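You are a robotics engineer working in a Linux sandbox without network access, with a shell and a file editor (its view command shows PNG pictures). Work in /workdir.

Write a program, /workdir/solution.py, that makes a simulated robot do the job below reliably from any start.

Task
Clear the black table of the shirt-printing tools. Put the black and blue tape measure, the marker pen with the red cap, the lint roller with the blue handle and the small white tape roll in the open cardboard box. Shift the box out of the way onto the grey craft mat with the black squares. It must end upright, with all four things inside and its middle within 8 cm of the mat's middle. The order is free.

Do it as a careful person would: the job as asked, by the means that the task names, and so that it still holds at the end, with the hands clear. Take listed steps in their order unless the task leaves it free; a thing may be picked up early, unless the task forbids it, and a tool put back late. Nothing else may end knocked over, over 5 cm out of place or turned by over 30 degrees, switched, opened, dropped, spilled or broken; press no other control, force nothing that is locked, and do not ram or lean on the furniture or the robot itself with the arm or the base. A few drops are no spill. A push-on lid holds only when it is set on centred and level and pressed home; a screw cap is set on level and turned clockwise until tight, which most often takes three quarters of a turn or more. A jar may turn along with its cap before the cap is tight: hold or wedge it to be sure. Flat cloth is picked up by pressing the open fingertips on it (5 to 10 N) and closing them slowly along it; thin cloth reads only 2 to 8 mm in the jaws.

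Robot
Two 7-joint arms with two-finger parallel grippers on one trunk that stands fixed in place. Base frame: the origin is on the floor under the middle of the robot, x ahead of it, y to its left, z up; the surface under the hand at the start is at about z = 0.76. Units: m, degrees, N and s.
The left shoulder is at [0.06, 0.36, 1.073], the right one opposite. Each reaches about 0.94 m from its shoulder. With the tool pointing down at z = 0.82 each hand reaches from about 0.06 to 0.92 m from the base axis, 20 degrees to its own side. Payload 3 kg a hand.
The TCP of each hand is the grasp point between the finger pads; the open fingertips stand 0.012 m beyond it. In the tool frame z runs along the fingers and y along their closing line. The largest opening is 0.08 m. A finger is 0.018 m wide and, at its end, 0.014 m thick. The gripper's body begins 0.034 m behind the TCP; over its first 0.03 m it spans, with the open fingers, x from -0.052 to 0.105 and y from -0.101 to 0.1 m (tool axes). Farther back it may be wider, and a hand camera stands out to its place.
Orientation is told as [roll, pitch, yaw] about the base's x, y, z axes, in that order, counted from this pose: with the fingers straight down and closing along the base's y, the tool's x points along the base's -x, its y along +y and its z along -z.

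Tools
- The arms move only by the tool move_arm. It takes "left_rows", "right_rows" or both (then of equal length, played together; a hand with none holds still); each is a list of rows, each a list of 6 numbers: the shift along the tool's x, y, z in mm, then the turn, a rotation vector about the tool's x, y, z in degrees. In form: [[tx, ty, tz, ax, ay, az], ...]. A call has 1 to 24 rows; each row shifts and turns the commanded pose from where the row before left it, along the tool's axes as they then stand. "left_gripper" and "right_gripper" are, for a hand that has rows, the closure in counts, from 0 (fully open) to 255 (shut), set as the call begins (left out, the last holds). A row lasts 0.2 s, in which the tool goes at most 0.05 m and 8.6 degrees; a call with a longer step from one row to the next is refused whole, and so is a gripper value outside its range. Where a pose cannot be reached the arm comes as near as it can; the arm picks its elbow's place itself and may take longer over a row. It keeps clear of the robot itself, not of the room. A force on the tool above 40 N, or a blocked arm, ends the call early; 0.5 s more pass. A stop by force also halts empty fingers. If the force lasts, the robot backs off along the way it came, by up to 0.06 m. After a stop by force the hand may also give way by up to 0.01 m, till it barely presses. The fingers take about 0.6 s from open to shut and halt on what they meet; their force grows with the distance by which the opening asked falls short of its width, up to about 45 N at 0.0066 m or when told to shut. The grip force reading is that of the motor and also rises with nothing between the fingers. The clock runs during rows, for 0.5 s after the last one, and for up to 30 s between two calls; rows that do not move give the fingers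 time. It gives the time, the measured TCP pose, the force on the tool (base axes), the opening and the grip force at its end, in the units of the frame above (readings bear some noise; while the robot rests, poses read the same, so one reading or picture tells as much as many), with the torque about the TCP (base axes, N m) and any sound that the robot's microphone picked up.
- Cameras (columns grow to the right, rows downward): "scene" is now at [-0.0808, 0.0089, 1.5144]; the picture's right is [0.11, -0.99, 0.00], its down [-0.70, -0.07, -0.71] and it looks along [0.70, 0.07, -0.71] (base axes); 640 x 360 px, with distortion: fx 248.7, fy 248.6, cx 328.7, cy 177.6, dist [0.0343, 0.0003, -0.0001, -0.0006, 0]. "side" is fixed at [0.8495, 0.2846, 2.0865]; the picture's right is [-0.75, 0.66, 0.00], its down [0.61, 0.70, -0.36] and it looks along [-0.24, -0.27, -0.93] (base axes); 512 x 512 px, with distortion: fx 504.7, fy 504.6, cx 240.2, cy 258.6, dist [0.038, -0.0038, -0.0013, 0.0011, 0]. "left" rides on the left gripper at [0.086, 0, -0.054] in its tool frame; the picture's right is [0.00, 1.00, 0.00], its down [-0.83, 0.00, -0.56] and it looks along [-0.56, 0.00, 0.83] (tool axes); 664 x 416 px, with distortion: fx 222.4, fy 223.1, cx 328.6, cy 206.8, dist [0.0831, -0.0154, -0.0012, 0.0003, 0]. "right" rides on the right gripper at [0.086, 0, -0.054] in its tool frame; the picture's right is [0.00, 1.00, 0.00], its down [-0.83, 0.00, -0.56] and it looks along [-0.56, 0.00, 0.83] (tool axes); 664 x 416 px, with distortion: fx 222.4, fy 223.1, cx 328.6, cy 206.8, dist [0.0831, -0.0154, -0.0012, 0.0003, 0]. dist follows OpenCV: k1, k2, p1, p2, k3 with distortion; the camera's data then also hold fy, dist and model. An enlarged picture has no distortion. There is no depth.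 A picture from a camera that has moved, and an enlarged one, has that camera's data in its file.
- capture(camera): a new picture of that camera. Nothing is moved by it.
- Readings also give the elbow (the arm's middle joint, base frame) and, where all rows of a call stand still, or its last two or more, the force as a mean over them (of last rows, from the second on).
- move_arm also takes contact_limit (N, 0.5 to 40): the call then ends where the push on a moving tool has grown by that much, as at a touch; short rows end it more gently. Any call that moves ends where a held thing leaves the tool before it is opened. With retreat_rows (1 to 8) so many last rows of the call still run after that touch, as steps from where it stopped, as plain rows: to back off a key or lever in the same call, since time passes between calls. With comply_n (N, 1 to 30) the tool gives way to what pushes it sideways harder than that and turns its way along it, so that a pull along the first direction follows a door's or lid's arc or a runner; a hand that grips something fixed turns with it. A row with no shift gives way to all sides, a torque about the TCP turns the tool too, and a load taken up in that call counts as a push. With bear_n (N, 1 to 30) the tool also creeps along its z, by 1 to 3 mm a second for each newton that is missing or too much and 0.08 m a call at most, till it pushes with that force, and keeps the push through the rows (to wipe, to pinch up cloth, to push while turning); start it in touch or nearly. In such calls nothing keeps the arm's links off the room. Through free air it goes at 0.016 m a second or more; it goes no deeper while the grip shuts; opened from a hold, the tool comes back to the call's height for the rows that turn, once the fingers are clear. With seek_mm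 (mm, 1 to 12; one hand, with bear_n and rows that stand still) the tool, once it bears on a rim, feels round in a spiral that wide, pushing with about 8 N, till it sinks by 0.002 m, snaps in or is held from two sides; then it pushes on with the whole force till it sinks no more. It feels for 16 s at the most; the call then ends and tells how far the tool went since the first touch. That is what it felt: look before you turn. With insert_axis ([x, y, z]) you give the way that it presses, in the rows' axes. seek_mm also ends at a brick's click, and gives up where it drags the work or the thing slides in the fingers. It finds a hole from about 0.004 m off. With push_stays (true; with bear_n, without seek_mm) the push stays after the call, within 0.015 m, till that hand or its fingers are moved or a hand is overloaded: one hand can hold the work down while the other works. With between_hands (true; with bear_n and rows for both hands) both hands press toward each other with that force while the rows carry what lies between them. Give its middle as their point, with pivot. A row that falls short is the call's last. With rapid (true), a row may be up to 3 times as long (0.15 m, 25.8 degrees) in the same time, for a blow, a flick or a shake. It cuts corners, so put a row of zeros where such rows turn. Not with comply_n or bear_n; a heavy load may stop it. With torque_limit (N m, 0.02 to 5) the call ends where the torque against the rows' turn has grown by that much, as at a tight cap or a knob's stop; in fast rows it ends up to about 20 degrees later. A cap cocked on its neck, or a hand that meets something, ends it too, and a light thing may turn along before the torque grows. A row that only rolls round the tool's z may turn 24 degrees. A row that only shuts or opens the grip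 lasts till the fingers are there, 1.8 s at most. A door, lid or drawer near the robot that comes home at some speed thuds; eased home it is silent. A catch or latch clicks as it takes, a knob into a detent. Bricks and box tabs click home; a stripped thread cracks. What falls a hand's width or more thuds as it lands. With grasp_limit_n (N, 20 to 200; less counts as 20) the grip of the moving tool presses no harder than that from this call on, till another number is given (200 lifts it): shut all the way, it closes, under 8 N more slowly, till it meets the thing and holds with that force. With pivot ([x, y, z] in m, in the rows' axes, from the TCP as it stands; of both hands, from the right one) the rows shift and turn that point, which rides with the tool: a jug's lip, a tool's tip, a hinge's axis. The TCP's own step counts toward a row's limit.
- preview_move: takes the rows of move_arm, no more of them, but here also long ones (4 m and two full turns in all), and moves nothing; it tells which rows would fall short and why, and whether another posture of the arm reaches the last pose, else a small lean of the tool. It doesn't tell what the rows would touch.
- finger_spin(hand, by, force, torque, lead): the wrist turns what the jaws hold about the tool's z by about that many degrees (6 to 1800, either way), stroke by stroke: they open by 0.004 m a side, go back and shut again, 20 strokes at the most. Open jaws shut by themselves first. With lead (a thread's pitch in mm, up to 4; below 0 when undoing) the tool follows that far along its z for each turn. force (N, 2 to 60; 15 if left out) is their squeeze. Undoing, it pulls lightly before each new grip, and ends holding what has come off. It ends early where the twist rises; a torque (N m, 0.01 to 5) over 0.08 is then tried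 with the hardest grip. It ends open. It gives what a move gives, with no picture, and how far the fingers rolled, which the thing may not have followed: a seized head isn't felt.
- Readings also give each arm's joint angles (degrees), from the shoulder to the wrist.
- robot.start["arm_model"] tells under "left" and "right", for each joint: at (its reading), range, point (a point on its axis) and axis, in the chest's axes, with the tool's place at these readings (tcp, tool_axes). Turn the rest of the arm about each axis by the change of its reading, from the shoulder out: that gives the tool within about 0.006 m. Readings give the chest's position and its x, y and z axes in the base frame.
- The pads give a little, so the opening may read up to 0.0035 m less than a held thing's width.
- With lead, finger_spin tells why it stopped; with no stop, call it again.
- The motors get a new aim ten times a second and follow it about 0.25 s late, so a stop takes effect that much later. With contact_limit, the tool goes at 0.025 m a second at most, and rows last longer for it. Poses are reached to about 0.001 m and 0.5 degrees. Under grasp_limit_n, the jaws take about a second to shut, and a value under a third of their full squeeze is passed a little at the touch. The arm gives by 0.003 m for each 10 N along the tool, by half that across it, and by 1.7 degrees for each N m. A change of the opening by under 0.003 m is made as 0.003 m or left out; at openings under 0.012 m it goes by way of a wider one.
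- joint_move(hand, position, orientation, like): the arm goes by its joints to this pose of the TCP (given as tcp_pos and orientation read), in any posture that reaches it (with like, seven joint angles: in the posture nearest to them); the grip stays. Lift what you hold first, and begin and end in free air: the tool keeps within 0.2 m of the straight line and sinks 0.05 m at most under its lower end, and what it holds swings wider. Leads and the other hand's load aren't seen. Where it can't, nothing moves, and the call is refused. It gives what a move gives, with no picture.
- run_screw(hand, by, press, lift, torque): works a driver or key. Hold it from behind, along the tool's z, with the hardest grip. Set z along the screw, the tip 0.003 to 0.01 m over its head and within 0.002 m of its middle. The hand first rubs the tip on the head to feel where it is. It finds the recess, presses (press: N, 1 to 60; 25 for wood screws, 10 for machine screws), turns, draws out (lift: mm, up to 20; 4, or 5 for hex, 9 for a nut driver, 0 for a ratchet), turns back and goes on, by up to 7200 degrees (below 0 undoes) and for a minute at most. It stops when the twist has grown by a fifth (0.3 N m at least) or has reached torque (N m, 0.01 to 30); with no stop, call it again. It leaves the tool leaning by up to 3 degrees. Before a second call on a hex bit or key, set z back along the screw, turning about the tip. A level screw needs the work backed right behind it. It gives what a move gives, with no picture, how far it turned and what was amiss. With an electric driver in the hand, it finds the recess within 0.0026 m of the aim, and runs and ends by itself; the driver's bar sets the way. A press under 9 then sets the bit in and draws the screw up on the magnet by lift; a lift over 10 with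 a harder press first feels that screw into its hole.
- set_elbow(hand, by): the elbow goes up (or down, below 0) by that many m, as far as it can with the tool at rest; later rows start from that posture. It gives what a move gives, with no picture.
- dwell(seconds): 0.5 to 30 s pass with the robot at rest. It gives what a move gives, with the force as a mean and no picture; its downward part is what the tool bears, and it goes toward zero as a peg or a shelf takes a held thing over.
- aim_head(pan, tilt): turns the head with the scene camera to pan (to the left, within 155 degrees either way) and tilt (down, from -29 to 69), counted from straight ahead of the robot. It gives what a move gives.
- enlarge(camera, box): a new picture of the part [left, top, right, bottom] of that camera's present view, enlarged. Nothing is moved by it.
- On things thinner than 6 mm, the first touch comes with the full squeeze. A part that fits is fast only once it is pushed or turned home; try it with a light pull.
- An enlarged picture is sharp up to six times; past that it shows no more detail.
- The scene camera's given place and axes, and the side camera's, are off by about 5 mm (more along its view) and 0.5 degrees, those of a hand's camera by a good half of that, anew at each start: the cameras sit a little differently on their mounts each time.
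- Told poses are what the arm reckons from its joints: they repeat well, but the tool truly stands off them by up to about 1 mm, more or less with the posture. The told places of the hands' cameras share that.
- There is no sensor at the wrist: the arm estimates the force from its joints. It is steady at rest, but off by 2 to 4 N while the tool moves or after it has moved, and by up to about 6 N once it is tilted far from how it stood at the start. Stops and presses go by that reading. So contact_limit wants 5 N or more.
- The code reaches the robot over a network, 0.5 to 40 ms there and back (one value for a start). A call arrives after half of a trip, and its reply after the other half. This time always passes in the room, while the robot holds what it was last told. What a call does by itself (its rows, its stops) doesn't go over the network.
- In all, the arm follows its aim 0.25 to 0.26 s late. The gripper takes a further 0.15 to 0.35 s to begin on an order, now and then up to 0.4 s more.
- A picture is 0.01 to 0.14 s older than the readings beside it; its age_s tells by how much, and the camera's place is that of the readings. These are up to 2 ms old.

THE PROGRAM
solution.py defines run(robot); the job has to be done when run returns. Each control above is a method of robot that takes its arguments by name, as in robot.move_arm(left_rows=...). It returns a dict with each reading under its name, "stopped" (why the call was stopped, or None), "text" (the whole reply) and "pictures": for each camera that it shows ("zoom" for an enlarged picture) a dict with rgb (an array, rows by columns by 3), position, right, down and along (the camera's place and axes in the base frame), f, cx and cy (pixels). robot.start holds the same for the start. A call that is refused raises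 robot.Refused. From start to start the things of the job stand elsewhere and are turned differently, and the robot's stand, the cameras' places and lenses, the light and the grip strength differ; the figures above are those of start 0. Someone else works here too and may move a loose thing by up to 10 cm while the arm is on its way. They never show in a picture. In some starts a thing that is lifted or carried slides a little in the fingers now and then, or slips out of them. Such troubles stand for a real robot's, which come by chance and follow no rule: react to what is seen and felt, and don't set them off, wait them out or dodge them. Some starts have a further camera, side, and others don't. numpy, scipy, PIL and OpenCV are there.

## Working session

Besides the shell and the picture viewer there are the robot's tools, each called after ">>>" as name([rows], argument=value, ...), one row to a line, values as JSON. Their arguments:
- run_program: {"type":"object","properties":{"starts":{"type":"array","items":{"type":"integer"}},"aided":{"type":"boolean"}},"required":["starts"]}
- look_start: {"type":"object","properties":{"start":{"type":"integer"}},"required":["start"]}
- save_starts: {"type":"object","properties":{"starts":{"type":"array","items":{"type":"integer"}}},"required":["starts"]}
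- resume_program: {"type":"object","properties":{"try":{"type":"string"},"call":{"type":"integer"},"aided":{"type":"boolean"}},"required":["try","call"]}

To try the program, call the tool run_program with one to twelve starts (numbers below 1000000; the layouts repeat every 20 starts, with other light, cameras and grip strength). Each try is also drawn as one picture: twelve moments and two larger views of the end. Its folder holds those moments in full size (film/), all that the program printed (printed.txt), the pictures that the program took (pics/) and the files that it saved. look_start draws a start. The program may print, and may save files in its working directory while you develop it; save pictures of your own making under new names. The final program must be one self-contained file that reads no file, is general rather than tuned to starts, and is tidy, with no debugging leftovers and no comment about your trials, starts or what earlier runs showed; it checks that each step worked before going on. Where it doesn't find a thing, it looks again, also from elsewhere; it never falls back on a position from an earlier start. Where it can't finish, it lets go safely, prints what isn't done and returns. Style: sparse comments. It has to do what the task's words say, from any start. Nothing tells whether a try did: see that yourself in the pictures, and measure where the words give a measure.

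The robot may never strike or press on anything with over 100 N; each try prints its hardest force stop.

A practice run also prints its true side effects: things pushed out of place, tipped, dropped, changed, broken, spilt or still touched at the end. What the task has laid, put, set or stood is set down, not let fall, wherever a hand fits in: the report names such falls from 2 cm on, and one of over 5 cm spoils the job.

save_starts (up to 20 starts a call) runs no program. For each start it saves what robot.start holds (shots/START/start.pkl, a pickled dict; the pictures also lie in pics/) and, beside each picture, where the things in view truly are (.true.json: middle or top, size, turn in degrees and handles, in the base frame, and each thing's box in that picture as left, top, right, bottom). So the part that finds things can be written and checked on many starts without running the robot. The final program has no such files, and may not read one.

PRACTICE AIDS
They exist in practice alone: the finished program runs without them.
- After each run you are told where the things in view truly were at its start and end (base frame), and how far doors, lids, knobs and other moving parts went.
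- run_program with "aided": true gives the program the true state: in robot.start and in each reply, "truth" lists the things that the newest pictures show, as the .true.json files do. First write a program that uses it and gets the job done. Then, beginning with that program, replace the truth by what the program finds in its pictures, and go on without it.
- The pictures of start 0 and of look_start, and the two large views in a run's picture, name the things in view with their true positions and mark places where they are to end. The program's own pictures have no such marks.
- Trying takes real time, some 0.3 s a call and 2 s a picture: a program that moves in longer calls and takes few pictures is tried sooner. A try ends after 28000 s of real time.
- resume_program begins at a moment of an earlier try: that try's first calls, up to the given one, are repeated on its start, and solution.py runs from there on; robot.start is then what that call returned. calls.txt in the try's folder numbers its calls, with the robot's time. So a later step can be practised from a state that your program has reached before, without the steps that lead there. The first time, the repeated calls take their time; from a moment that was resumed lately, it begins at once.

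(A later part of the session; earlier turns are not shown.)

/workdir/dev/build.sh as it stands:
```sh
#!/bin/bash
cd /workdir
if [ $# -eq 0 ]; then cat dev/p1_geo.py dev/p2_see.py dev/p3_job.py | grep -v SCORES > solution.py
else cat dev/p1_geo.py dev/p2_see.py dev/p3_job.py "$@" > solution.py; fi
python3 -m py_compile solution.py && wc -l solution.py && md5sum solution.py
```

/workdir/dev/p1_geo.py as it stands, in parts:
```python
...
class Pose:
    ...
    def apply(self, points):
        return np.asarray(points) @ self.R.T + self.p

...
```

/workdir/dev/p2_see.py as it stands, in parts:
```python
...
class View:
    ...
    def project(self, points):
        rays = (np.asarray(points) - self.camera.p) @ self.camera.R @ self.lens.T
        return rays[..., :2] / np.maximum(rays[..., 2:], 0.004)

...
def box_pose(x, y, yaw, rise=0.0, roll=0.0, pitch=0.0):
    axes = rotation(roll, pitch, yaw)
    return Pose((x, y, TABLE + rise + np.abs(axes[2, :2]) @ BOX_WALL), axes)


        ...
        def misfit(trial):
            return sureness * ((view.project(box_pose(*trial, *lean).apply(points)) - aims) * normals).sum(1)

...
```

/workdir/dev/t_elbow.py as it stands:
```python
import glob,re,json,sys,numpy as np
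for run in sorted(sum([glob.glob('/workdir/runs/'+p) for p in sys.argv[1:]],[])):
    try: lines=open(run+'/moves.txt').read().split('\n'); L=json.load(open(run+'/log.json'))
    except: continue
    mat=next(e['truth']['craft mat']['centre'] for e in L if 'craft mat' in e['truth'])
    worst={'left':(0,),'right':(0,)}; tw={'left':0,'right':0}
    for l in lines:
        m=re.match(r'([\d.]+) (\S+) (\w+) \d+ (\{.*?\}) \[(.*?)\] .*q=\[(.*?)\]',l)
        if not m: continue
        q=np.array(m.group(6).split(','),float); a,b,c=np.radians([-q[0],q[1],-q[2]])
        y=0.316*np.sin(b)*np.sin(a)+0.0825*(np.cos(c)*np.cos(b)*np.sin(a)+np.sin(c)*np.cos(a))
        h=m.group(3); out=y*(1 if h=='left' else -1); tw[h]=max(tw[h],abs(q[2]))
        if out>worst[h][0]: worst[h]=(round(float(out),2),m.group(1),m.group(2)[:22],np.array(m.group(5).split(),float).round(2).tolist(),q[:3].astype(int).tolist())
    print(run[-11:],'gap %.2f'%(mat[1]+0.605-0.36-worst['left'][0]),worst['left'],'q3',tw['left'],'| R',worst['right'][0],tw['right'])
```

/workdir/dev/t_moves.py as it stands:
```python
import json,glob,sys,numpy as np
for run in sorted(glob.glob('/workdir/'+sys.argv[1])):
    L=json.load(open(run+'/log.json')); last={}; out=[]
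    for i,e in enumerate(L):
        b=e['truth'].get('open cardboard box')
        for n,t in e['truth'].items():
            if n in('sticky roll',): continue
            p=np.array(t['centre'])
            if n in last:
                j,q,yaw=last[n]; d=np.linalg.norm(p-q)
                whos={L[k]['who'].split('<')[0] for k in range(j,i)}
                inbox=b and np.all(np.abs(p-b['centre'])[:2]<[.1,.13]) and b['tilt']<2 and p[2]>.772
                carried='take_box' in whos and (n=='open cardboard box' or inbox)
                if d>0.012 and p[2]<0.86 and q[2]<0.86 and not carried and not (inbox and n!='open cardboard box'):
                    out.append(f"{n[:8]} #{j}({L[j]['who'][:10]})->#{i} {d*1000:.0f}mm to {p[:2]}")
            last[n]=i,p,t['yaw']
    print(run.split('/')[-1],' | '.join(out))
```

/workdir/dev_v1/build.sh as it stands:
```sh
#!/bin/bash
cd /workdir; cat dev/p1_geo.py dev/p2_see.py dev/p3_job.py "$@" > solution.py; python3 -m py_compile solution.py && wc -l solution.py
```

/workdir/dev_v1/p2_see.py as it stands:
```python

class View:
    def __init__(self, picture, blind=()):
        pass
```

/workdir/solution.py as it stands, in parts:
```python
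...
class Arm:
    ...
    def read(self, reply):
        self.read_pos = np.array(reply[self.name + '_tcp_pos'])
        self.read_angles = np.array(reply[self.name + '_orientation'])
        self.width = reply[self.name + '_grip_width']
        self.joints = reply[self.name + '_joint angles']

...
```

>>> run_program(starts=[79,83,87,90,91,92,93,94,95,96,97,98], aided=true)

```text
start 79: the program ran to its end; ended at 375 s after 190 calls; force stops 0; side effects: none; picture: runs/024_start79/film.png
truly, at the start (base frame, m): tape measure middle [0.389, -0.185, 0.793], turned -167.0 degrees; open cardboard box middle [0.537, 0.158, 0.84], turned -90.0 degrees; marker pen middle [0.36, 0.372, 0.769], turned -58.0 degrees; lint roller middle [0.318, 0.1, 0.786], turned -90.0 degrees; white tape roll middle [0.338, 0.553, 0.769], turned 158.0 degrees; craft mat middle [0.94, 0.19, 0.761], turned -90.0 degrees
truly, at the end (base frame, m): tape measure middle [0.892, 0.176, 0.801], turned -2.0 degrees; open cardboard box middle [0.924, 0.192, 0.842], turned -90.0 degrees; marker pen middle [0.946, 0.118, 0.776], turned 1.0 degrees; lint roller middle [0.926, 0.232, 0.794], turned -46.0 degrees; white tape roll middle [0.98, 0.287, 0.777], turned 151.0 degrees; craft mat middle [0.94, 0.19, 0.761], turned -90.0 degrees; blank fabric patch middle [0.45, 0.62, 0.761], its own corners [[0.407, 0.662, 0.761], [0.413, 0.572, 0.761], [0.493, 0.578, 0.761], [0.487, 0.668, 0.761]], 100% lying open
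truly, parts that move: sticky roll turns from 0 (shut) to 360 (open) degrees: 0 at the start, -0.4 to 0 on the way, -0.4 at the end
245.3 lift<pick tape measure [ 0.4497 -0.1397  0.904 ] 0.0 the held thing left the tool 
265.4 lift<pick tape measure [ 0.4701 -0.1223  0.8806] 0.0 the held thing left the tool

start 83: the program ran to its end; ended at 369 s after 189 calls; force stops 0; side effects: none; picture: runs/024_start83/film.png
truly, at the start (base frame, m): tape measure middle [0.389, -0.259, 0.793], turned -19.0 degrees; open cardboard box middle [0.487, 0.108, 0.84], turned -90.0 degrees; marker pen middle [0.341, 0.153, 0.769], turned -63.0 degrees; lint roller middle [0.268, 0.05, 0.786], turned -90.0 degrees; white tape roll middle [0.382, 0.324, 0.769], turned 66.0 degrees; craft mat middle [0.89, 0.14, 0.761], turned -90.0 degrees
truly, at the end (base frame, m): tape measure middle [0.835, 0.135, 0.801], turned -180.0 degrees; open cardboard box middle [0.885, 0.134, 0.842], turned -90.0 degrees; marker pen middle [0.903, 0.093, 0.776], turned 165.0 degrees; lint roller middle [0.882, 0.176, 0.794], turned -42.0 degrees; white tape roll middle [0.942, 0.228, 0.777], turned 74.0 degrees; craft mat middle [0.89, 0.14, 0.761], turned -90.0 degrees; blank fabric patch middle [0.4, 0.57, 0.761], its own corners [[0.357, 0.612, 0.761], [0.363, 0.522, 0.761], [0.443, 0.528, 0.761], [0.437, 0.618, 0.761]], 100% lying open; flower transfer middle [0.57, 0.47, 0.76], its own corners [[0.515, 0.514, 0.76], [0.526, 0.415, 0.76], [0.625, 0.425, 0.76], [0.615, 0.525, 0.76]], 100% lying open; wave transfer middle [0.565, 0.345, 0.76], its own corners [[0.52, 0.399, 0.76], [0.511, 0.299, 0.76], [0.611, 0.291, 0.76], [0.619, 0.39, 0.76]], 100% lying open
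truly, parts that move: sticky roll turns from 0 (shut) to 360 (open) degrees: 0 at the start, -9.2 to 0 on the way, -9.2 at the end
131.8 lift<pick marker pen [0.4216 0.1077 0.9417] 0.0 the held thing left the tool

start 87: the program ran to its end; ended at 345 s after 178 calls; force stops 0; side effects: none; picture: runs/024_start87/film.png
truly, at the start (base frame, m): tape measure middle [0.381, -0.191, 0.793], turned -35.0 degrees; open cardboard box middle [0.537, 0.108, 0.84], turned -90.0 degrees; marker pen middle [0.416, 0.236, 0.769], turned 82.0 degrees; lint roller middle [0.318, 0.05, 0.786], turned -90.0 degrees; white tape roll middle [0.315, 0.229, 0.769], turned -4.0 degrees; craft mat middle [0.94, 0.14, 0.761], turned -90.0 degrees; wave transfer middle [0.615, 0.345, 0.76], its own corners [[0.57, 0.399, 0.76], [0.561, 0.299, 0.76], [0.661, 0.291, 0.76], [0.669, 0.39, 0.76]], 100% lying open
truly, at the end (base frame, m): tape measure middle [0.87, 0.174, 0.801], turned 166.0 degrees; open cardboard box middle [0.914, 0.15, 0.842], turned -90.0 degrees; marker pen middle [0.937, 0.091, 0.778], turned 177.0 degrees; lint roller middle [0.906, 0.114, 0.795], turned 47.0 degrees; white tape roll middle [0.972, 0.243, 0.777], turned 22.0 degrees; craft mat middle [0.94, 0.14, 0.761], turned -90.0 degrees; blank fabric patch middle [0.45, 0.57, 0.761], its own corners [[0.407, 0.612, 0.761], [0.413, 0.522, 0.761], [0.493, 0.528, 0.761], [0.487, 0.618, 0.761]], 100% lying open
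truly, parts that move: sticky roll turns from 0 (shut) to 360 (open) degrees: 0 at the start, 0 to 30 on the way, 29.6 at the end
look 0 find_mat<<module> BOX 0.45 [67.8 -1.2]

start 90: the program ran to its end; ended at 371 s after 202 calls; force stops 0; side effects: none; picture: runs/024_start90/film.png
truly, at the start (base frame, m): tape measure middle [0.361, -0.338, 0.793], turned -72.0 degrees; open cardboard box middle [0.537, 0.108, 0.84], turned -90.0 degrees; marker pen middle [0.292, 0.492, 0.769], turned 81.0 degrees; lint roller middle [0.318, 0.05, 0.786], turned -90.0 degrees; white tape roll middle [0.432, 0.265, 0.769], turned 35.0 degrees; craft mat middle [0.94, 0.14, 0.761], turned -90.0 degrees
truly, at the end (base frame, m): tape measure middle [0.881, 0.128, 0.801], turned -16.0 degrees; open cardboard box middle [0.911, 0.144, 0.842], turned -90.0 degrees; marker pen middle [0.929, 0.072, 0.776], turned 0.0 degrees; lint roller middle [0.914, 0.185, 0.794], turned -45.0 degrees; white tape roll middle [0.972, 0.232, 0.777], turned 21.0 degrees; craft mat middle [0.94, 0.14, 0.761], turned -90.0 degrees; blank fabric patch middle [0.45, 0.57, 0.761], its own corners [[0.407, 0.612, 0.761], [0.413, 0.522, 0.761], [0.493, 0.528, 0.761], [0.487, 0.618, 0.761]], 100% lying open
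truly, parts that move: sticky roll turns from 0 (shut) to 360 (open) degrees: 0 at the start, -0.1 to 5.7 on the way, 4.7 at the end
126.1 pick<load_next None [0.2958 0.5107 0.7778] 0.0467 the force on the tool change 
130.1 lift<pick marker pen [0.3722 0.4658 0.9182] 0.0 the held thing left the tool 
look 14 stow<load_next BOX 0.45 [191.6 450.1]

start 91: the program ran to its end; ended at 364 s after 184 calls; force stops 0; side effects: none; picture: runs/024_start91/film.png
truly, at the start (base frame, m): tape measure middle [0.333, -0.283, 0.793], turned 121.0 degrees; open cardboard box middle [0.485, 0.104, 0.849], turned -90.0 degrees; marker pen middle [0.344, 0.459, 0.769], turned 3.0 degrees; lint roller middle [0.268, 0.05, 0.786], turned -90.0 degrees; white tape roll middle [0.43, 0.243, 0.769], turned 122.0 degrees; craft mat middle [0.89, 0.14, 0.761], turned -90.0 degrees
truly, at the end (base frame, m): tape measure middle [0.841, 0.123, 0.801], turned 1.0 degrees; open cardboard box middle [0.891, 0.135, 0.842], turned -90.0 degrees; marker pen middle [0.911, 0.064, 0.776], turned 0.0 degrees; lint roller middle [0.885, 0.172, 0.794], turned -46.0 degrees; white tape roll middle [0.942, 0.228, 0.777], turned 155.0 degrees; craft mat middle [0.89, 0.14, 0.761], turned -90.0 degrees; blank fabric patch middle [0.4, 0.57, 0.761], its own corners [[0.357, 0.612, 0.761], [0.363, 0.522, 0.761], [0.443, 0.528, 0.761], [0.437, 0.618, 0.761]], 100% lying open; flower transfer middle [0.57, 0.47, 0.76], its own corners [[0.515, 0.514, 0.76], [0.526, 0.415, 0.76], [0.625, 0.425, 0.76], [0.615, 0.525, 0.76]], 100% lying open; wave transfer middle [0.565, 0.345, 0.76], its own corners [[0.52, 0.399, 0.76], [0.511, 0.299, 0.76], [0.611, 0.291, 0.76],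 [0.619, 0.39, 0.76]], 100% lying open
truly, parts that move: sticky roll turns from 0 (shut) to 360 (open) degrees: 0 at the start, -0.3 to 0 on the way, -0.3 at the end; heat press handle turns from 0 (shut) to 76 (open) degrees: -0 at the start, -0 to -0 on the way, -0 at the end

start 92: the program ran to its end; ended at 311 s after 162 calls; force stops 0; side effects: none; picture: runs/024_start92/film.png
truly, at the start (base frame, m): tape measure middle [0.403, -0.149, 0.793], turned -125.0 degrees; open cardboard box middle [0.495, 0.111, 0.85], turned -90.0 degrees; marker pen middle [0.323, 0.246, 0.769], turned 39.0 degrees; lint roller middle [0.268, 0.05, 0.786], turned -90.0 degrees; white tape roll middle [0.389, 0.113, 0.769], turned -25.0 degrees; craft mat middle [0.89, 0.14, 0.761], turned -90.0 degrees; wave transfer middle [0.565, 0.345, 0.76], its own corners [[0.52, 0.399, 0.76], [0.511, 0.3, 0.76], [0.61, 0.291, 0.76], [0.619, 0.39, 0.76]], 100% lying open
truly, at the end (base frame, m): tape measure middle [0.847, 0.128, 0.801], turned 1.0 degrees; open cardboard box middle [0.892, 0.141, 0.842], turned -90.0 degrees; marker pen middle [0.909, 0.068, 0.776], turned 1.0 degrees; lint roller middle [0.887, 0.178, 0.794], turned -46.0 degrees; white tape roll middle [0.947, 0.235, 0.777], turned -28.0 degrees; craft mat middle [0.89, 0.14, 0.761], turned -90.0 degrees; blank fabric patch middle [0.4, 0.57, 0.761], its own corners [[0.357, 0.612, 0.761], [0.363, 0.522, 0.761], [0.443, 0.528, 0.761], [0.437, 0.618, 0.761]], 100% lying open; flower transfer middle [0.57, 0.47, 0.76], its own corners [[0.515, 0.514, 0.76], [0.526, 0.415, 0.76], [0.625, 0.426, 0.76], [0.614, 0.525, 0.76]], 100% lying open; wave transfer middle [0.565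, 0.345, 0.76], its own corners [[0.52, 0.399, 0.76], [0.511, 0.3, 0.76], [0.61, 0.291, 0.76], [0.619, 0.39, 0.76]], 100% lying open
truly, parts that move: sticky roll turns from 0 (shut) to 360 (open) degrees: 0 at the start, -0.1 to 0 on the way, -0.1 at the end

start 93: the program ran to its end; ended at 317 s after 163 calls; force stops 0; side effects: none; picture: runs/024_start93/film.png
truly, at the start (base frame, m): tape measure middle [0.318, -0.208, 0.793], turned 44.0 degrees; open cardboard box middle [0.487, 0.008, 0.84], turned -90.0 degrees; marker pen middle [0.375, 0.367, 0.769], turned 174.0 degrees; lint roller middle [0.267, -0.05, 0.786], turned -90.0 degrees; white tape roll middle [0.28, 0.127, 0.769], turned 125.0 degrees; craft mat middle [0.89, 0.04, 0.761], turned -90.0 degrees
truly, at the end (base frame, m): tape measure middle [0.829, 0.026, 0.801], turned -180.0 degrees; open cardboard box middle [0.873, 0.039, 0.842], turned -90.0 degrees; marker pen middle [0.898, -0.032, 0.776], turned -180.0 degrees; lint roller middle [0.871, 0.074, 0.794], turned -47.0 degrees; white tape roll middle [0.935, 0.128, 0.777], turned 132.0 degrees; craft mat middle [0.89, 0.04, 0.761], turned -90.0 degrees; blank fabric patch middle [0.4, 0.47, 0.761], its own corners [[0.357, 0.512, 0.761], [0.363, 0.422, 0.761], [0.443, 0.428, 0.761], [0.437, 0.518, 0.761]], 100% lying open; flower transfer middle [0.57, 0.37, 0.76], its own corners [[0.515, 0.414, 0.76], [0.526, 0.315, 0.76], [0.625, 0.325, 0.76], [0.615, 0.425, 0.76]], 100% lying open
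truly, parts that move: sticky roll turns from 0 (shut) to 360 (open) degrees: 0 at the start, -0.6 to 0 on the way, -0.6 at the end

start 94: the program ran to its end; ended at 323 s after 164 calls; force stops 0; side effects: none; picture: runs/024_start94/film.png
truly, at the start (base frame, m): tape measure middle [0.446, -0.116, 0.793], turned 126.0 degrees; open cardboard box middle [0.538, 0.109, 0.85], turned -90.0 degrees; marker pen middle [0.453, 0.198, 0.769], turned -124.0 degrees; lint roller middle [0.318, 0.05, 0.786], turned -90.0 degrees; white tape roll middle [0.351, 0.273, 0.769], turned 25.0 degrees; craft mat middle [0.94, 0.14, 0.761], turned -90.0 degrees
truly, at the end (base frame, m): tape measure middle [0.869, 0.131, 0.801], turned 1.0 degrees; open cardboard box middle [0.914, 0.145, 0.842], turned -90.0 degrees; marker pen middle [0.938, 0.07, 0.776], turned 0.0 degrees; lint roller middle [0.91, 0.18, 0.794], turned -46.0 degrees; white tape roll middle [0.971, 0.237, 0.777], turned 22.0 degrees; craft mat middle [0.94, 0.14, 0.761], turned -90.0 degrees; blank fabric patch middle [0.45, 0.57, 0.761], its own corners [[0.407, 0.612, 0.761], [0.413, 0.522, 0.761], [0.493, 0.528, 0.761], [0.487, 0.618, 0.761]], 100% lying open
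truly, parts that move: sticky roll turns from 0 (shut) to 360 (open) degrees: 0 at the start, -0.4 to 0 on the way, -0.4 at the end
look 0 find_mat<<module> BOX 0.62 [63.8  1.5]

start 95: the program ran to its end; ended at 315 s after 162 calls; force stops 0; side effects: none; picture: runs/024_start95/film.png
truly, at the start (base frame, m): tape measure middle [0.353, -0.244, 0.793], turned -64.0 degrees; open cardboard box middle [0.54, 0.164, 0.849], turned -90.0 degrees; marker pen middle [0.405, 0.334, 0.769], turned -54.0 degrees; lint roller middle [0.318, 0.1, 0.786], turned -90.0 degrees; white tape roll middle [0.429, 0.53, 0.769], turned 9.0 degrees; craft mat middle [0.94, 0.19, 0.761], turned -90.0 degrees
truly, at the end (base frame, m): tape measure middle [0.888, 0.181, 0.801], turned 1.0 degrees; open cardboard box middle [0.924, 0.195, 0.842], turned -90.0 degrees; marker pen middle [0.945, 0.131, 0.777], turned 1.0 degrees; lint roller middle [0.922, 0.235, 0.794], turned -45.0 degrees; white tape roll middle [0.968, 0.291, 0.777], turned 16.0 degrees; craft mat middle [0.94, 0.19, 0.761], turned -90.0 degrees; blank fabric patch middle [0.45, 0.62, 0.761], its own corners [[0.407, 0.662, 0.761], [0.413, 0.572, 0.761], [0.493, 0.578, 0.761], [0.487, 0.668, 0.761]], 100% lying open
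truly, parts that move: sticky roll turns from 0 (shut) to 360 (open) degrees: 0 at the start, -4.4 to 0 on the way, -4.4 at the end

start 96: the program ran to its end; ended at 316 s after 164 calls; force stops 0; side effects: none; picture: runs/024_start96/film.png
truly, at the start (base frame, m): tape measure middle [0.304, -0.371, 0.793], turned 43.0 degrees; open cardboard box middle [0.486, 0.103, 0.85], turned -90.0 degrees; marker pen middle [0.384, 0.406, 0.769], turned -72.0 degrees; lint roller middle [0.268, 0.05, 0.786], turned -90.0 degrees; white tape roll middle [0.422, 0.23, 0.769], turned -31.0 degrees; craft mat middle [0.89, 0.14, 0.761], turned -90.0 degrees
truly, at the end (base frame, m): tape measure middle [0.846, 0.129, 0.811], turned 180.0 degrees; open cardboard box middle [0.89, 0.144, 0.842], turned -90.0 degrees; marker pen middle [0.912, 0.071, 0.776], turned 0.0 degrees; lint roller middle [0.888, 0.18, 0.794], turned -46.0 degrees; white tape roll middle [0.947, 0.237, 0.777], turned -29.0 degrees; craft mat middle [0.89, 0.14, 0.761], turned -90.0 degrees; blank fabric patch middle [0.4, 0.57, 0.761], its own corners [[0.357, 0.612, 0.761], [0.363, 0.522, 0.761], [0.443, 0.528, 0.761], [0.437, 0.618, 0.761]], 100% lying open; flower transfer middle [0.57, 0.47, 0.76], its own corners [[0.515, 0.514, 0.76], [0.526, 0.415, 0.76], [0.625, 0.425, 0.76], [0.615, 0.525, 0.76]], 100% lying open; wave transfer middle [0.565, 0.345, 0.76], its own corners [[0.52, 0.399, 0.76], [0.511, 0.299, 0.76], [0.611, 0.291, 0.76], [0.619, 0.39, 0.76]], 100% lying open
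truly, parts that move: sticky roll turns from 0 (shut) to 360 (open) degrees: 0 at the start, -0.4 to 0 on the way, -0.4 at the end

start 97: the program ran to its end; ended at 357 s after 186 calls; force stops 0; side effects: none; picture: runs/024_start97/film.png
truly, at the start (base frame, m): tape measure middle [0.393, -0.202, 0.793], turned 141.0 degrees; open cardboard box middle [0.484, 0.011, 0.849], turned -91.0 degrees; marker pen middle [0.354, 0.141, 0.77], turned 2.0 degrees; lint roller middle [0.268, -0.05, 0.786], turned -90.0 degrees; white tape roll middle [0.369, 0.313, 0.769], turned 169.0 degrees; craft mat middle [0.89, 0.04, 0.761], turned -90.0 degrees; flower transfer middle [0.57, 0.37, 0.76], its own corners [[0.515, 0.414, 0.76], [0.526, 0.315, 0.76], [0.625, 0.326, 0.76], [0.614, 0.425, 0.76]], 100% lying open
truly, at the end (base frame, m): tape measure middle [0.837, 0.034, 0.801], turned 0.0 degrees; open cardboard box middle [0.878, 0.047, 0.842], turned -90.0 degrees; marker pen middle [0.901, -0.026, 0.776], turned 1.0 degrees; lint roller middle [0.877, 0.083, 0.794], turned -47.0 degrees; white tape roll middle [0.935, 0.14, 0.777], turned 176.0 degrees; craft mat middle [0.89, 0.04, 0.761], turned -90.0 degrees; blank fabric patch middle [0.4, 0.47, 0.761], its own corners [[0.357, 0.512, 0.761], [0.363, 0.422, 0.761], [0.443, 0.428, 0.761], [0.437, 0.518, 0.761]], 100% lying open; flower transfer middle [0.57, 0.37, 0.76], its own corners [[0.515, 0.414, 0.76], [0.526, 0.315, 0.76], [0.625, 0.326, 0.76], [0.614, 0.425, 0.76]], 100% lying open
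truly, parts that move: sticky roll turns from 0 (shut) to 360 (open) degrees: 0 at the start, 0 to 0 on the way, 0 at the end
143.0 lift<pick marker pen [0.402  0.114  0.8459] 0.0 the held thing left the tool

start 98: the program ran to its end; ended at 335 s after 173 calls; force stops 0; side effects: none; picture: runs/024_start98/film.png
truly, at the start (base frame, m): tape measure middle [0.399, -0.191, 0.793], turned -63.0 degrees; open cardboard box middle [0.496, 0.009, 0.85], turned -89.0 degrees; marker pen middle [0.362, 0.042, 0.769], turned -12.0 degrees; lint roller middle [0.268, -0.05, 0.786], turned -90.0 degrees; white tape roll middle [0.411, 0.319, 0.769], turned -130.0 degrees; craft mat middle [0.89, 0.04, 0.761], turned -90.0 degrees
truly, at the end (base frame, m): tape measure middle [0.838, 0.032, 0.801], turned -1.0 degrees; open cardboard box middle [0.877, 0.045, 0.842], turned -90.0 degrees; marker pen middle [0.9, -0.028, 0.776], turned 180.0 degrees; lint roller middle [0.879, 0.082, 0.794], turned -47.0 degrees; white tape roll middle [0.936, 0.136, 0.777], turned -134.0 degrees; craft mat middle [0.89, 0.04, 0.761], turned -90.0 degrees; blank fabric patch middle [0.4, 0.47, 0.761], its own corners [[0.357, 0.512, 0.761], [0.363, 0.422, 0.761], [0.443, 0.428, 0.761], [0.437, 0.518, 0.761]], 100% lying open; flower transfer middle [0.57, 0.37, 0.76], its own corners [[0.515, 0.414, 0.76], [0.526, 0.315, 0.76], [0.625, 0.326, 0.76], [0.614, 0.425, 0.76]], 100% lying open
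truly, parts that move: sticky roll turns from 0 (shut) to 360 (open) degrees: 0 at the start, -0.2 to 0 on the way, -0.2 at the end
302.0 swing<look_over None [0.7848 0.0479 1.031 ] 0.0801  ['left hand out of reach, approached as far as the arm can: row 4 (row 4: the arm is stretched; short by 0.005 m and 3.0 degrees)']
```

```bash
cd /workdir; python3 - <<'E'
import glob,re,numpy as np
for run in sorted(glob.glob('/workdir/runs/024_*')):
    out=[]
    for l in open(run+'/moves.txt'):
        m=re.match(r'([\d.]+) (\S+) (\w+) \d+ (\{.*?\}) \[(.*?)\] .*w=([\d.]+)',l)
        if not m: continue
        p=np.array(m.group(5).split(),float)
        if m.group(2).startswith('grip<pick'): pg=p; w=float(m.group(6))
        if m.group(2).startswith('lift'): out.append('%.0f:%s%s'%(w*1000,((p-pg)*100).round().astype(int),'!' if 'stopped' in l else ''))
    print(run[-7:],' '.join(out))
E
python3 dev/t_moves.py 'runs/024_*' | cut -c1-170 | head -50; python3 dev/t_elbow.py '024_*' | tail -13
```

```text
start79 49:[  8 -13  23] 17:[ 11 -13  23] 51:[15 -3 22] 32:[ 6  4 10]! 32:[3 2 8]! 32:[ 6  4 21]
start83 49:[  9 -12  23] 19:[ 7 -3 17]! 16:[ 0  0 23] 50:[15 -1 22] 32:[10 11 20]
start87 49:[ 16 -11  23] 16:[ 9 -7 23] 51:[15 -1 22] 32:[12  8 20]
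start90 49:[ 10 -11  23] 19:[ 8 -5 14]! 17:[  8 -13  23] 51:[15 -1 22] 32:[11  5 21]
start91 48:[  8 -13  23] 19:[ 10 -13  23] 50:[15 -1 22] 32:[15  3 20]
start92 49:[10 -4 23] 19:[16 -6 23] 51:[15 -1 22] 32:[ 9  7 21]
start93 50:[16 -6 23] 16:[  8 -13  23] 51:[15  3 23] 32:[15 12 21]
start94 48:[ 14 -10  23] 17:[ 2 -2 23] 51:[15 -1 22] 32:[ 6  3 21]
start95 49:[  7 -14  23] 19:[ 10 -11  23] 51:[15 -3 22] 32:[13  6 20]
start96 48:[ 8 -8 23] 19:[  8 -13  24] 51:[15 -1 22] 32:[18 20 21]
start97 49:[ 12 -12  23] 17:[ 3 -1  7]! 17:[10 -4 24] 51:[15  3 23] 32:[11 10 21]
start98 48:[  9 -12  23] 16:[11 -1 23] 51:[15  3 22] 32:[ 5  5 21]
024_start79 tape mea #23(sight_gras)->#24 61mm to [ 0.437 -0.147] | tape mea #26(sight_gras)->#27 12mm to [ 0.445 -0.138]
024_start83 marker p #13(sight_gras)->#14 76mm to [0.41  0.122]
024_start87 
024_start90 marker p #13(sight_gras)->#14 59mm to [0.351 0.493]
024_start91 white ta #9(sight_gras)->#10 91mm to [0.426 0.334]
024_start92 
024_start93 
024_start94 
024_start95 
024_start96 
024_start97 open car #3(look_over<)->#4 56mm to [ 0.474 -0.043] | marker p #3(look_over<)->#4 15mm to [0.355 0.126] | marker p #16(sight_gras)->#17 18mm to [0.372 0.12 ]
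024_start98 
024_start79 gap 0.37 (0.06, '77.5', 'pick<load_next', [0.34, 0.55, 0.78], [-15, 13, -12]) q3 34.0 | R 0.13 37.0
024_start83 gap 0.35 (0.03, '215.5', 'swing<pick', [0.27, 0.04, 1.01], [43, -26, 14]) q3 25.0 | R 0.2 34.0
024_start87 gap 0.35 (0.04, '218.8', 'swing<park', [0.36, 0.42, 1.14], [7, -47, -14]) q3 30.0 | R 0.13 34.0
024_start90 gap 0.34 (0.05, '148.0', 'pick<load_next', [0.35, 0.51, 0.78], [-15, 13, -5]) q3 31.0 | R 0.13 25.0
024_start91 gap 0.35 (0.04, '263.1', 'swing<park', [0.36, 0.42, 1.14], [7, -48, -14]) q3 30.0 | R 0.19 61.0
024_start92 gap 0.35 (0.03, '168.9', 'swing<pick', [0.27, 0.04, 1.01], [43, -26, 14]) q3 28.0 | R 0.12 35.0
024_start93 gap 0.25 (0.04, '64.3', 'swing<pick', [0.3, 0.11, 1.01], [36, -29, 10]) q3 29.0 | R 0.11 40.0
024_start94 gap 0.35 (0.04, '61.5', 'swing<pick', [0.41, 0.33, 1.01], [15, -29, -10]) q3 33.0 | R 0.13 31.0
024_start95 gap 0.38 (0.05, '77.3', 'grip<pick', [0.43, 0.53, 0.78], [-14, 18, -7]) q3 32.0 | R 0.14 25.0
024_start96 gap 0.36 (0.02, '166.7', 'swing<pick', [0.27, 0.04, 1.01], [39, -26, 18]) q3 27.0 | R 0.12 35.0
024_start97 gap 0.26 (0.03, '356.5', 'swing<park', [0.38, 0.42, 1.14], [4, -43, -11]) q3 36.0 | R 0.13 33.0
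024_start98 gap 0.27 (0.02, '328.2', 'swing<park', [0.36, 0.42, 1.14], [2, -48, -10]) q3 27.0 | R 0.14 41.0
```

```bash
cd /workdir; bash dev/build.sh; python3 - <<'E'
import ast,re,collections,tokenize
src=open('/workdir/solution.py').read(); t=ast.parse(src)
uses=collections.Counter()
for n in ast.walk(t):
    if isinstance(n,ast.Name) and isinstance(n.ctx,ast.Load): uses[n.id]+=1
    if isinstance(n,ast.Attribute) and isinstance(n.ctx,ast.Load): uses[n.attr]+=1
defs=set()
for n in ast.walk(t):
    if isinstance(n,(ast.FunctionDef,ast.ClassDef)): defs.add(n.name)
    if isinstance(n,ast.Name) and isinstance(n.ctx,ast.Store): defs.add(n.id)
    if isinstance(n,ast.Attribute) and isinstance(n.ctx,ast.Store): defs.add(n.attr)
    if isinstance(n,ast.arg): defs.add(n.arg)
    if isinstance(n,ast.alias): defs.add(n.asname or n.name)
print('unused',[d for d in defs if not uses[d]])
for f in ast.walk(t):
    if isinstance(f,ast.FunctionDef):
        L={n.id for n in ast.walk(f) if isinstance(n,ast.Name) and isinstance(n.ctx,ast.Load)}
        St={n.id for n in ast.walk(f) if isinstance(n,ast.Name) and isinstance(n.ctx,ast.Store)}|{a.arg for a in f.args.args}
        if St-L-{'_'}: print(f.name,St-L-{'_'})
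print('max line',max(map(len,src.split('\n'))),'comments',sum(1 for k in tokenize.generate_tokens(open('/workdir/solution.py').readline) if k.type==tokenize.COMMENT),'docstrings',src.count('"""')//2)
E
grep -n -i "truth\|open(\|print\|SCORES\|start[0-9]\|trial\|debug" solution.py; grep -n '#\|"""' solution.py | cut -c1-150
```

```text
1207 solution.py
582ec7f79177070ad49dbcd4de8bc917  solution.py
unused ['_', 'run', '__init__', '__matmul__']
max line 120 comments 26 docstrings 55
352:        def misfit(trial):
353:            return sureness * ((view.project(box_pose(*trial, *lean).apply(points)) - aims) * normals).sum(1)
355:        values = least_squares(lambda trial: np.r_[strength * misfit(trial), stiffness * trial], values,
1204:        print('Not done: the box is not on the mat;', reason)
1206:        print('Not done: the', name, 'is not in the box')
1:"""Packs four tools into the cardboard box and shifts the box onto the craft mat.
5:"""
18:# Half sizes, across and along the box.
85:        """This pose, shifted along its own upright axis to that height."""
89:# ---------------------------------------------------------------- room for the hand
91:# Spheres (x, y, z, radius) that fill each thing.
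103:    """Upright columns (x, y, z, radius) round a thing; z is their top, or with side -1 their foot."""
109:    """Columns (x, y, foot, radius) of the upright hand about its TCP; the camera is towards -x."""
127:    """Columns along the walls and the flaps that hang outside them."""
133:    """The level and the upright gap between each column lowered to this frame and each standing one."""
140:    """The least gap to the standing columns; below 0 they overlap."""
145:    """How far above this frame the standing columns stop the lowered ones."""
153:    """The least gap between standing columns and the walls of a box that stands square at this place."""
161:    """Where in the box the TCP may be, for these columns turned by this angle."""
179:    """Ways to take a thing as it lies, such that it then fits into the box with the hand."""
194:# ---------------------------------------------------------------- seeing
201:    """Points round an axis; each section is a place along it and the radius there."""
212:# Each thing as convex parts of one colour.
232:    """Sorts the parts of a thing from behind its middle to before it."""
246:    """A hand camera's picture, without distortion, and where in it the hand and its load are not in the way."""
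287:        """The image's values at these rows of points; 0 where they are out of view."""
295:# The corners of the box's rim, of the flaps that hang outside its walls, and of its bottom.
310:    """The x, y and yaw at which a rim best parts brown from not brown."""
324:    """Points of the box's outline in its own frame; for each, its normal in the view, and the pixel and
325:    the height of the strongest step out of cardboard along that normal."""
344:    """How well the box's outline is borne out near the start, and box_pose's values there."""
365:    """The box's pose, or None. It may lean on something that lies under it."""
382:    """The middle of the grey mat with its black squares, or None."""
406:# The ways that each thing can rest, the usual one first; yaws is the span of turns that look different.
411:# The patch that gives a thing away: its colour, its place along the thing, and its inner and outer radius.
421:    """The table, or the box's floor, as far as one view shows it."""
446:        """The window of the view round the thing in this pose, its colours drawn there, and the window's margin."""
456:        """How well the colour in the counted pixels of the window goes with this drawn part."""
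465:        """How well the colours of the thing in this pose go with those in the view; at most 1."""
474:            # On paper or on the mat, white stands out only against the ring's hole or the marker's two red ends.
483:        """The places that look most like the thing's telling patch."""
504:        """The x, y and yaw of the thing when it is shifted to where its telling colour is strongest near the clue."""
515:        """The best likeness and pose near the start; a thing that is largely hidden or rests oddly counts for less."""
527:        """The best likeness and pose of the thing on this ground; it counts for more where it is expected."""
548:    """The poses of the things that the view shows, on the table or in the box."""
562:# ---------------------------------------------------------------- arms
564:# The wrist may be this near to the shoulder and this far from it; beyond, the hand has to lean.
569:# The table ends at a wall to the left of the mat; higher up, a window sill juts out of it.
600:        """How far the hand or the wrist would go into the wall or its sill."""
619:        """The same yaw, counted as the wrist's range allows it at that point, or None."""
626:        # If the load has slipped out, the fingers need a moment to shut and show it.
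631:        """Moves along path(0..1) and turns on the way; False if it was stopped or fell short."""
657:        """Moves along the fingers to that height."""
670:        """A twisted upper arm would go on to swing the elbow out towards the wall."""
677:        """Rises above the box and swings round the shoulder to the goal, or as near as the arm reaches."""
692:        """As swing; an arm that falls short is brought into its usual posture and tries once more."""
718:        """Sets the load down where it was taken from; it is held on to if it does not get down there."""
727:# ---------------------------------------------------------------- the job
730:# The hand's angle to the box and its share of the play, across and along, at each thing's usual place.
732:# The flat things are then pushed to the box's ends, from the first share to the second.
734:# Points that the camera is brought over to see the table.
760:    # ---- looking
766:        """A view from straight above the point, or from as near as the arm gets."""
775:        """Takes in where this view shows the named things; gives the names of those that it shows."""
799:        """Looks in and round the box and all over the table until none of these things is missing."""
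819:        """Measures the box from above, after a search if it is not where it was."""
834:        """Sights the box from opposite sides; the two places differ by twice the camera's offset on its mount."""
846:    # ---- shifting the box
852:        """The way points of the box's middle, a short step apart, and how high it has to be carried."""
866:        """Grips the box by the middle of its near wall."""
884:        """Lifts the gripped box and sets it down square at the goal, or sooner if it slides in the fingers."""
908:        """The clear place for the box, near the mat's edge, at which most of these things can be loaded."""
927:    # ---- picking up
934:        """Every grasp that an arm can make and then bring into this box, with the least lean."""
957:        """The best grasp, or None; an arm that is ready over the thing turns as little as it can."""
970:        """Looks afresh at the thing under the hand and plans anew; None if it is gone or hemmed in."""
979:        # Seen from the side, a thing shows more of itself than from straight above.
1017:        """Raises the load on a slant towards the box, so that it is not held high at the table's edge."""
1029:    # ---- packing
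1035:        """The hand's angle to the box and the TCP's spot in it that leave the load most room, or None."""
1061:        """Brings the load down on the floor of the box, or after some tries on what lies there already."""
1064:            # The roller passes the rim more lengthwise than the hand behind it can.
1077:        # A load that was taken aslant meets the floor early and is then pressed level.
1084:        """Pushes a flat thing to the box's end with the back of a finger, to leave the middle free."""
1136:        """One step towards an empty table; False if none is left to take."""
1162:            # What is still missing may be hidden by the box.
1166:        """Shifts the box to the middle of the mat; gives a view of it there."""
1181:        # The tall things could be in the box's way; the flat ones may lie under it.
```

```bash
cd /workdir; cp solution.py /tmp/before.py; python3 - <<'E'
drop=["This pose, shifted along its own upright axis","Columns along the walls and the flaps","The least gap to the standing columns","The least gap between standing columns and the walls",
"The middle of the grey mat","The table, or the box's floor","How well the colour in the counted pixels","The places that look most like","The poses of the things that the view shows",
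"How far the hand or the wrist would go","Moves along the fingers to that height","Looks in and round the box and all over","Grips the box by the middle","Shifts the box to the middle of the mat; gives",
"A view from straight above the point","Measures the box from above","The image's values at these rows","Rises above the box and swings","Points that the camera is brought over","Each thing as convex parts",
"Every grasp that an arm can make","The x, y and yaw at which a rim","The hand's angle to the box and the TCP's spot","Ways to take a thing as it lies"]
hit=set()
for f in ('dev/p1_geo.py','dev/p2_see.py','dev/p3_job.py'):
    L=open(f).read().split('\n'); out=[]
    for i,l in enumerate(L):
        d=[x for x in drop if x in l and l.strip().startswith(('"""','#'))]
        if d: hit|=set(d); continue
        if l=='' and out and out[-1].startswith('class '): continue
        out.append(l)
    s='\n'.join(out)
    s=s.replace("""        def misfit(trial):
            return sureness * ((view.project(box_pose(*trial, *lean).apply(points)) - aims) * normals).sum(1)
""","""        def misfit(guess):
            return sureness * ((view.project(box_pose(*guess, *lean).apply(points)) - aims) * normals).sum(1)
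""").replace("lambda trial: np.r_[strength * misfit(trial), stiffness * trial]","lambda guess: np.r_[strength * misfit(guess), stiffness * guess]")
    open(f,'w').write(s)
print(set(drop)-hit)
E
bash dev/build.sh; cp solution.py keep/v4_clean.py; diff /tmp/before.py solution.py | grep '^[<>]' | grep -v '"""\|^. *#'
```

```text
set()
1182 solution.py
56e0f78463afa665b229d5806d36ea1c  solution.py
<         def misfit(trial):
<             return sureness * ((view.project(box_pose(*trial, *lean).apply(points)) - aims) * normals).sum(1)
>         def misfit(guess):
>             return sureness * ((view.project(box_pose(*guess, *lean).apply(points)) - aims) * normals).sum(1)
<         values = least_squares(lambda trial: np.r_[strength * misfit(trial), stiffness * trial], values,
>         values = least_squares(lambda guess: np.r_[strength * misfit(guess), stiffness * guess], values,
< 
```

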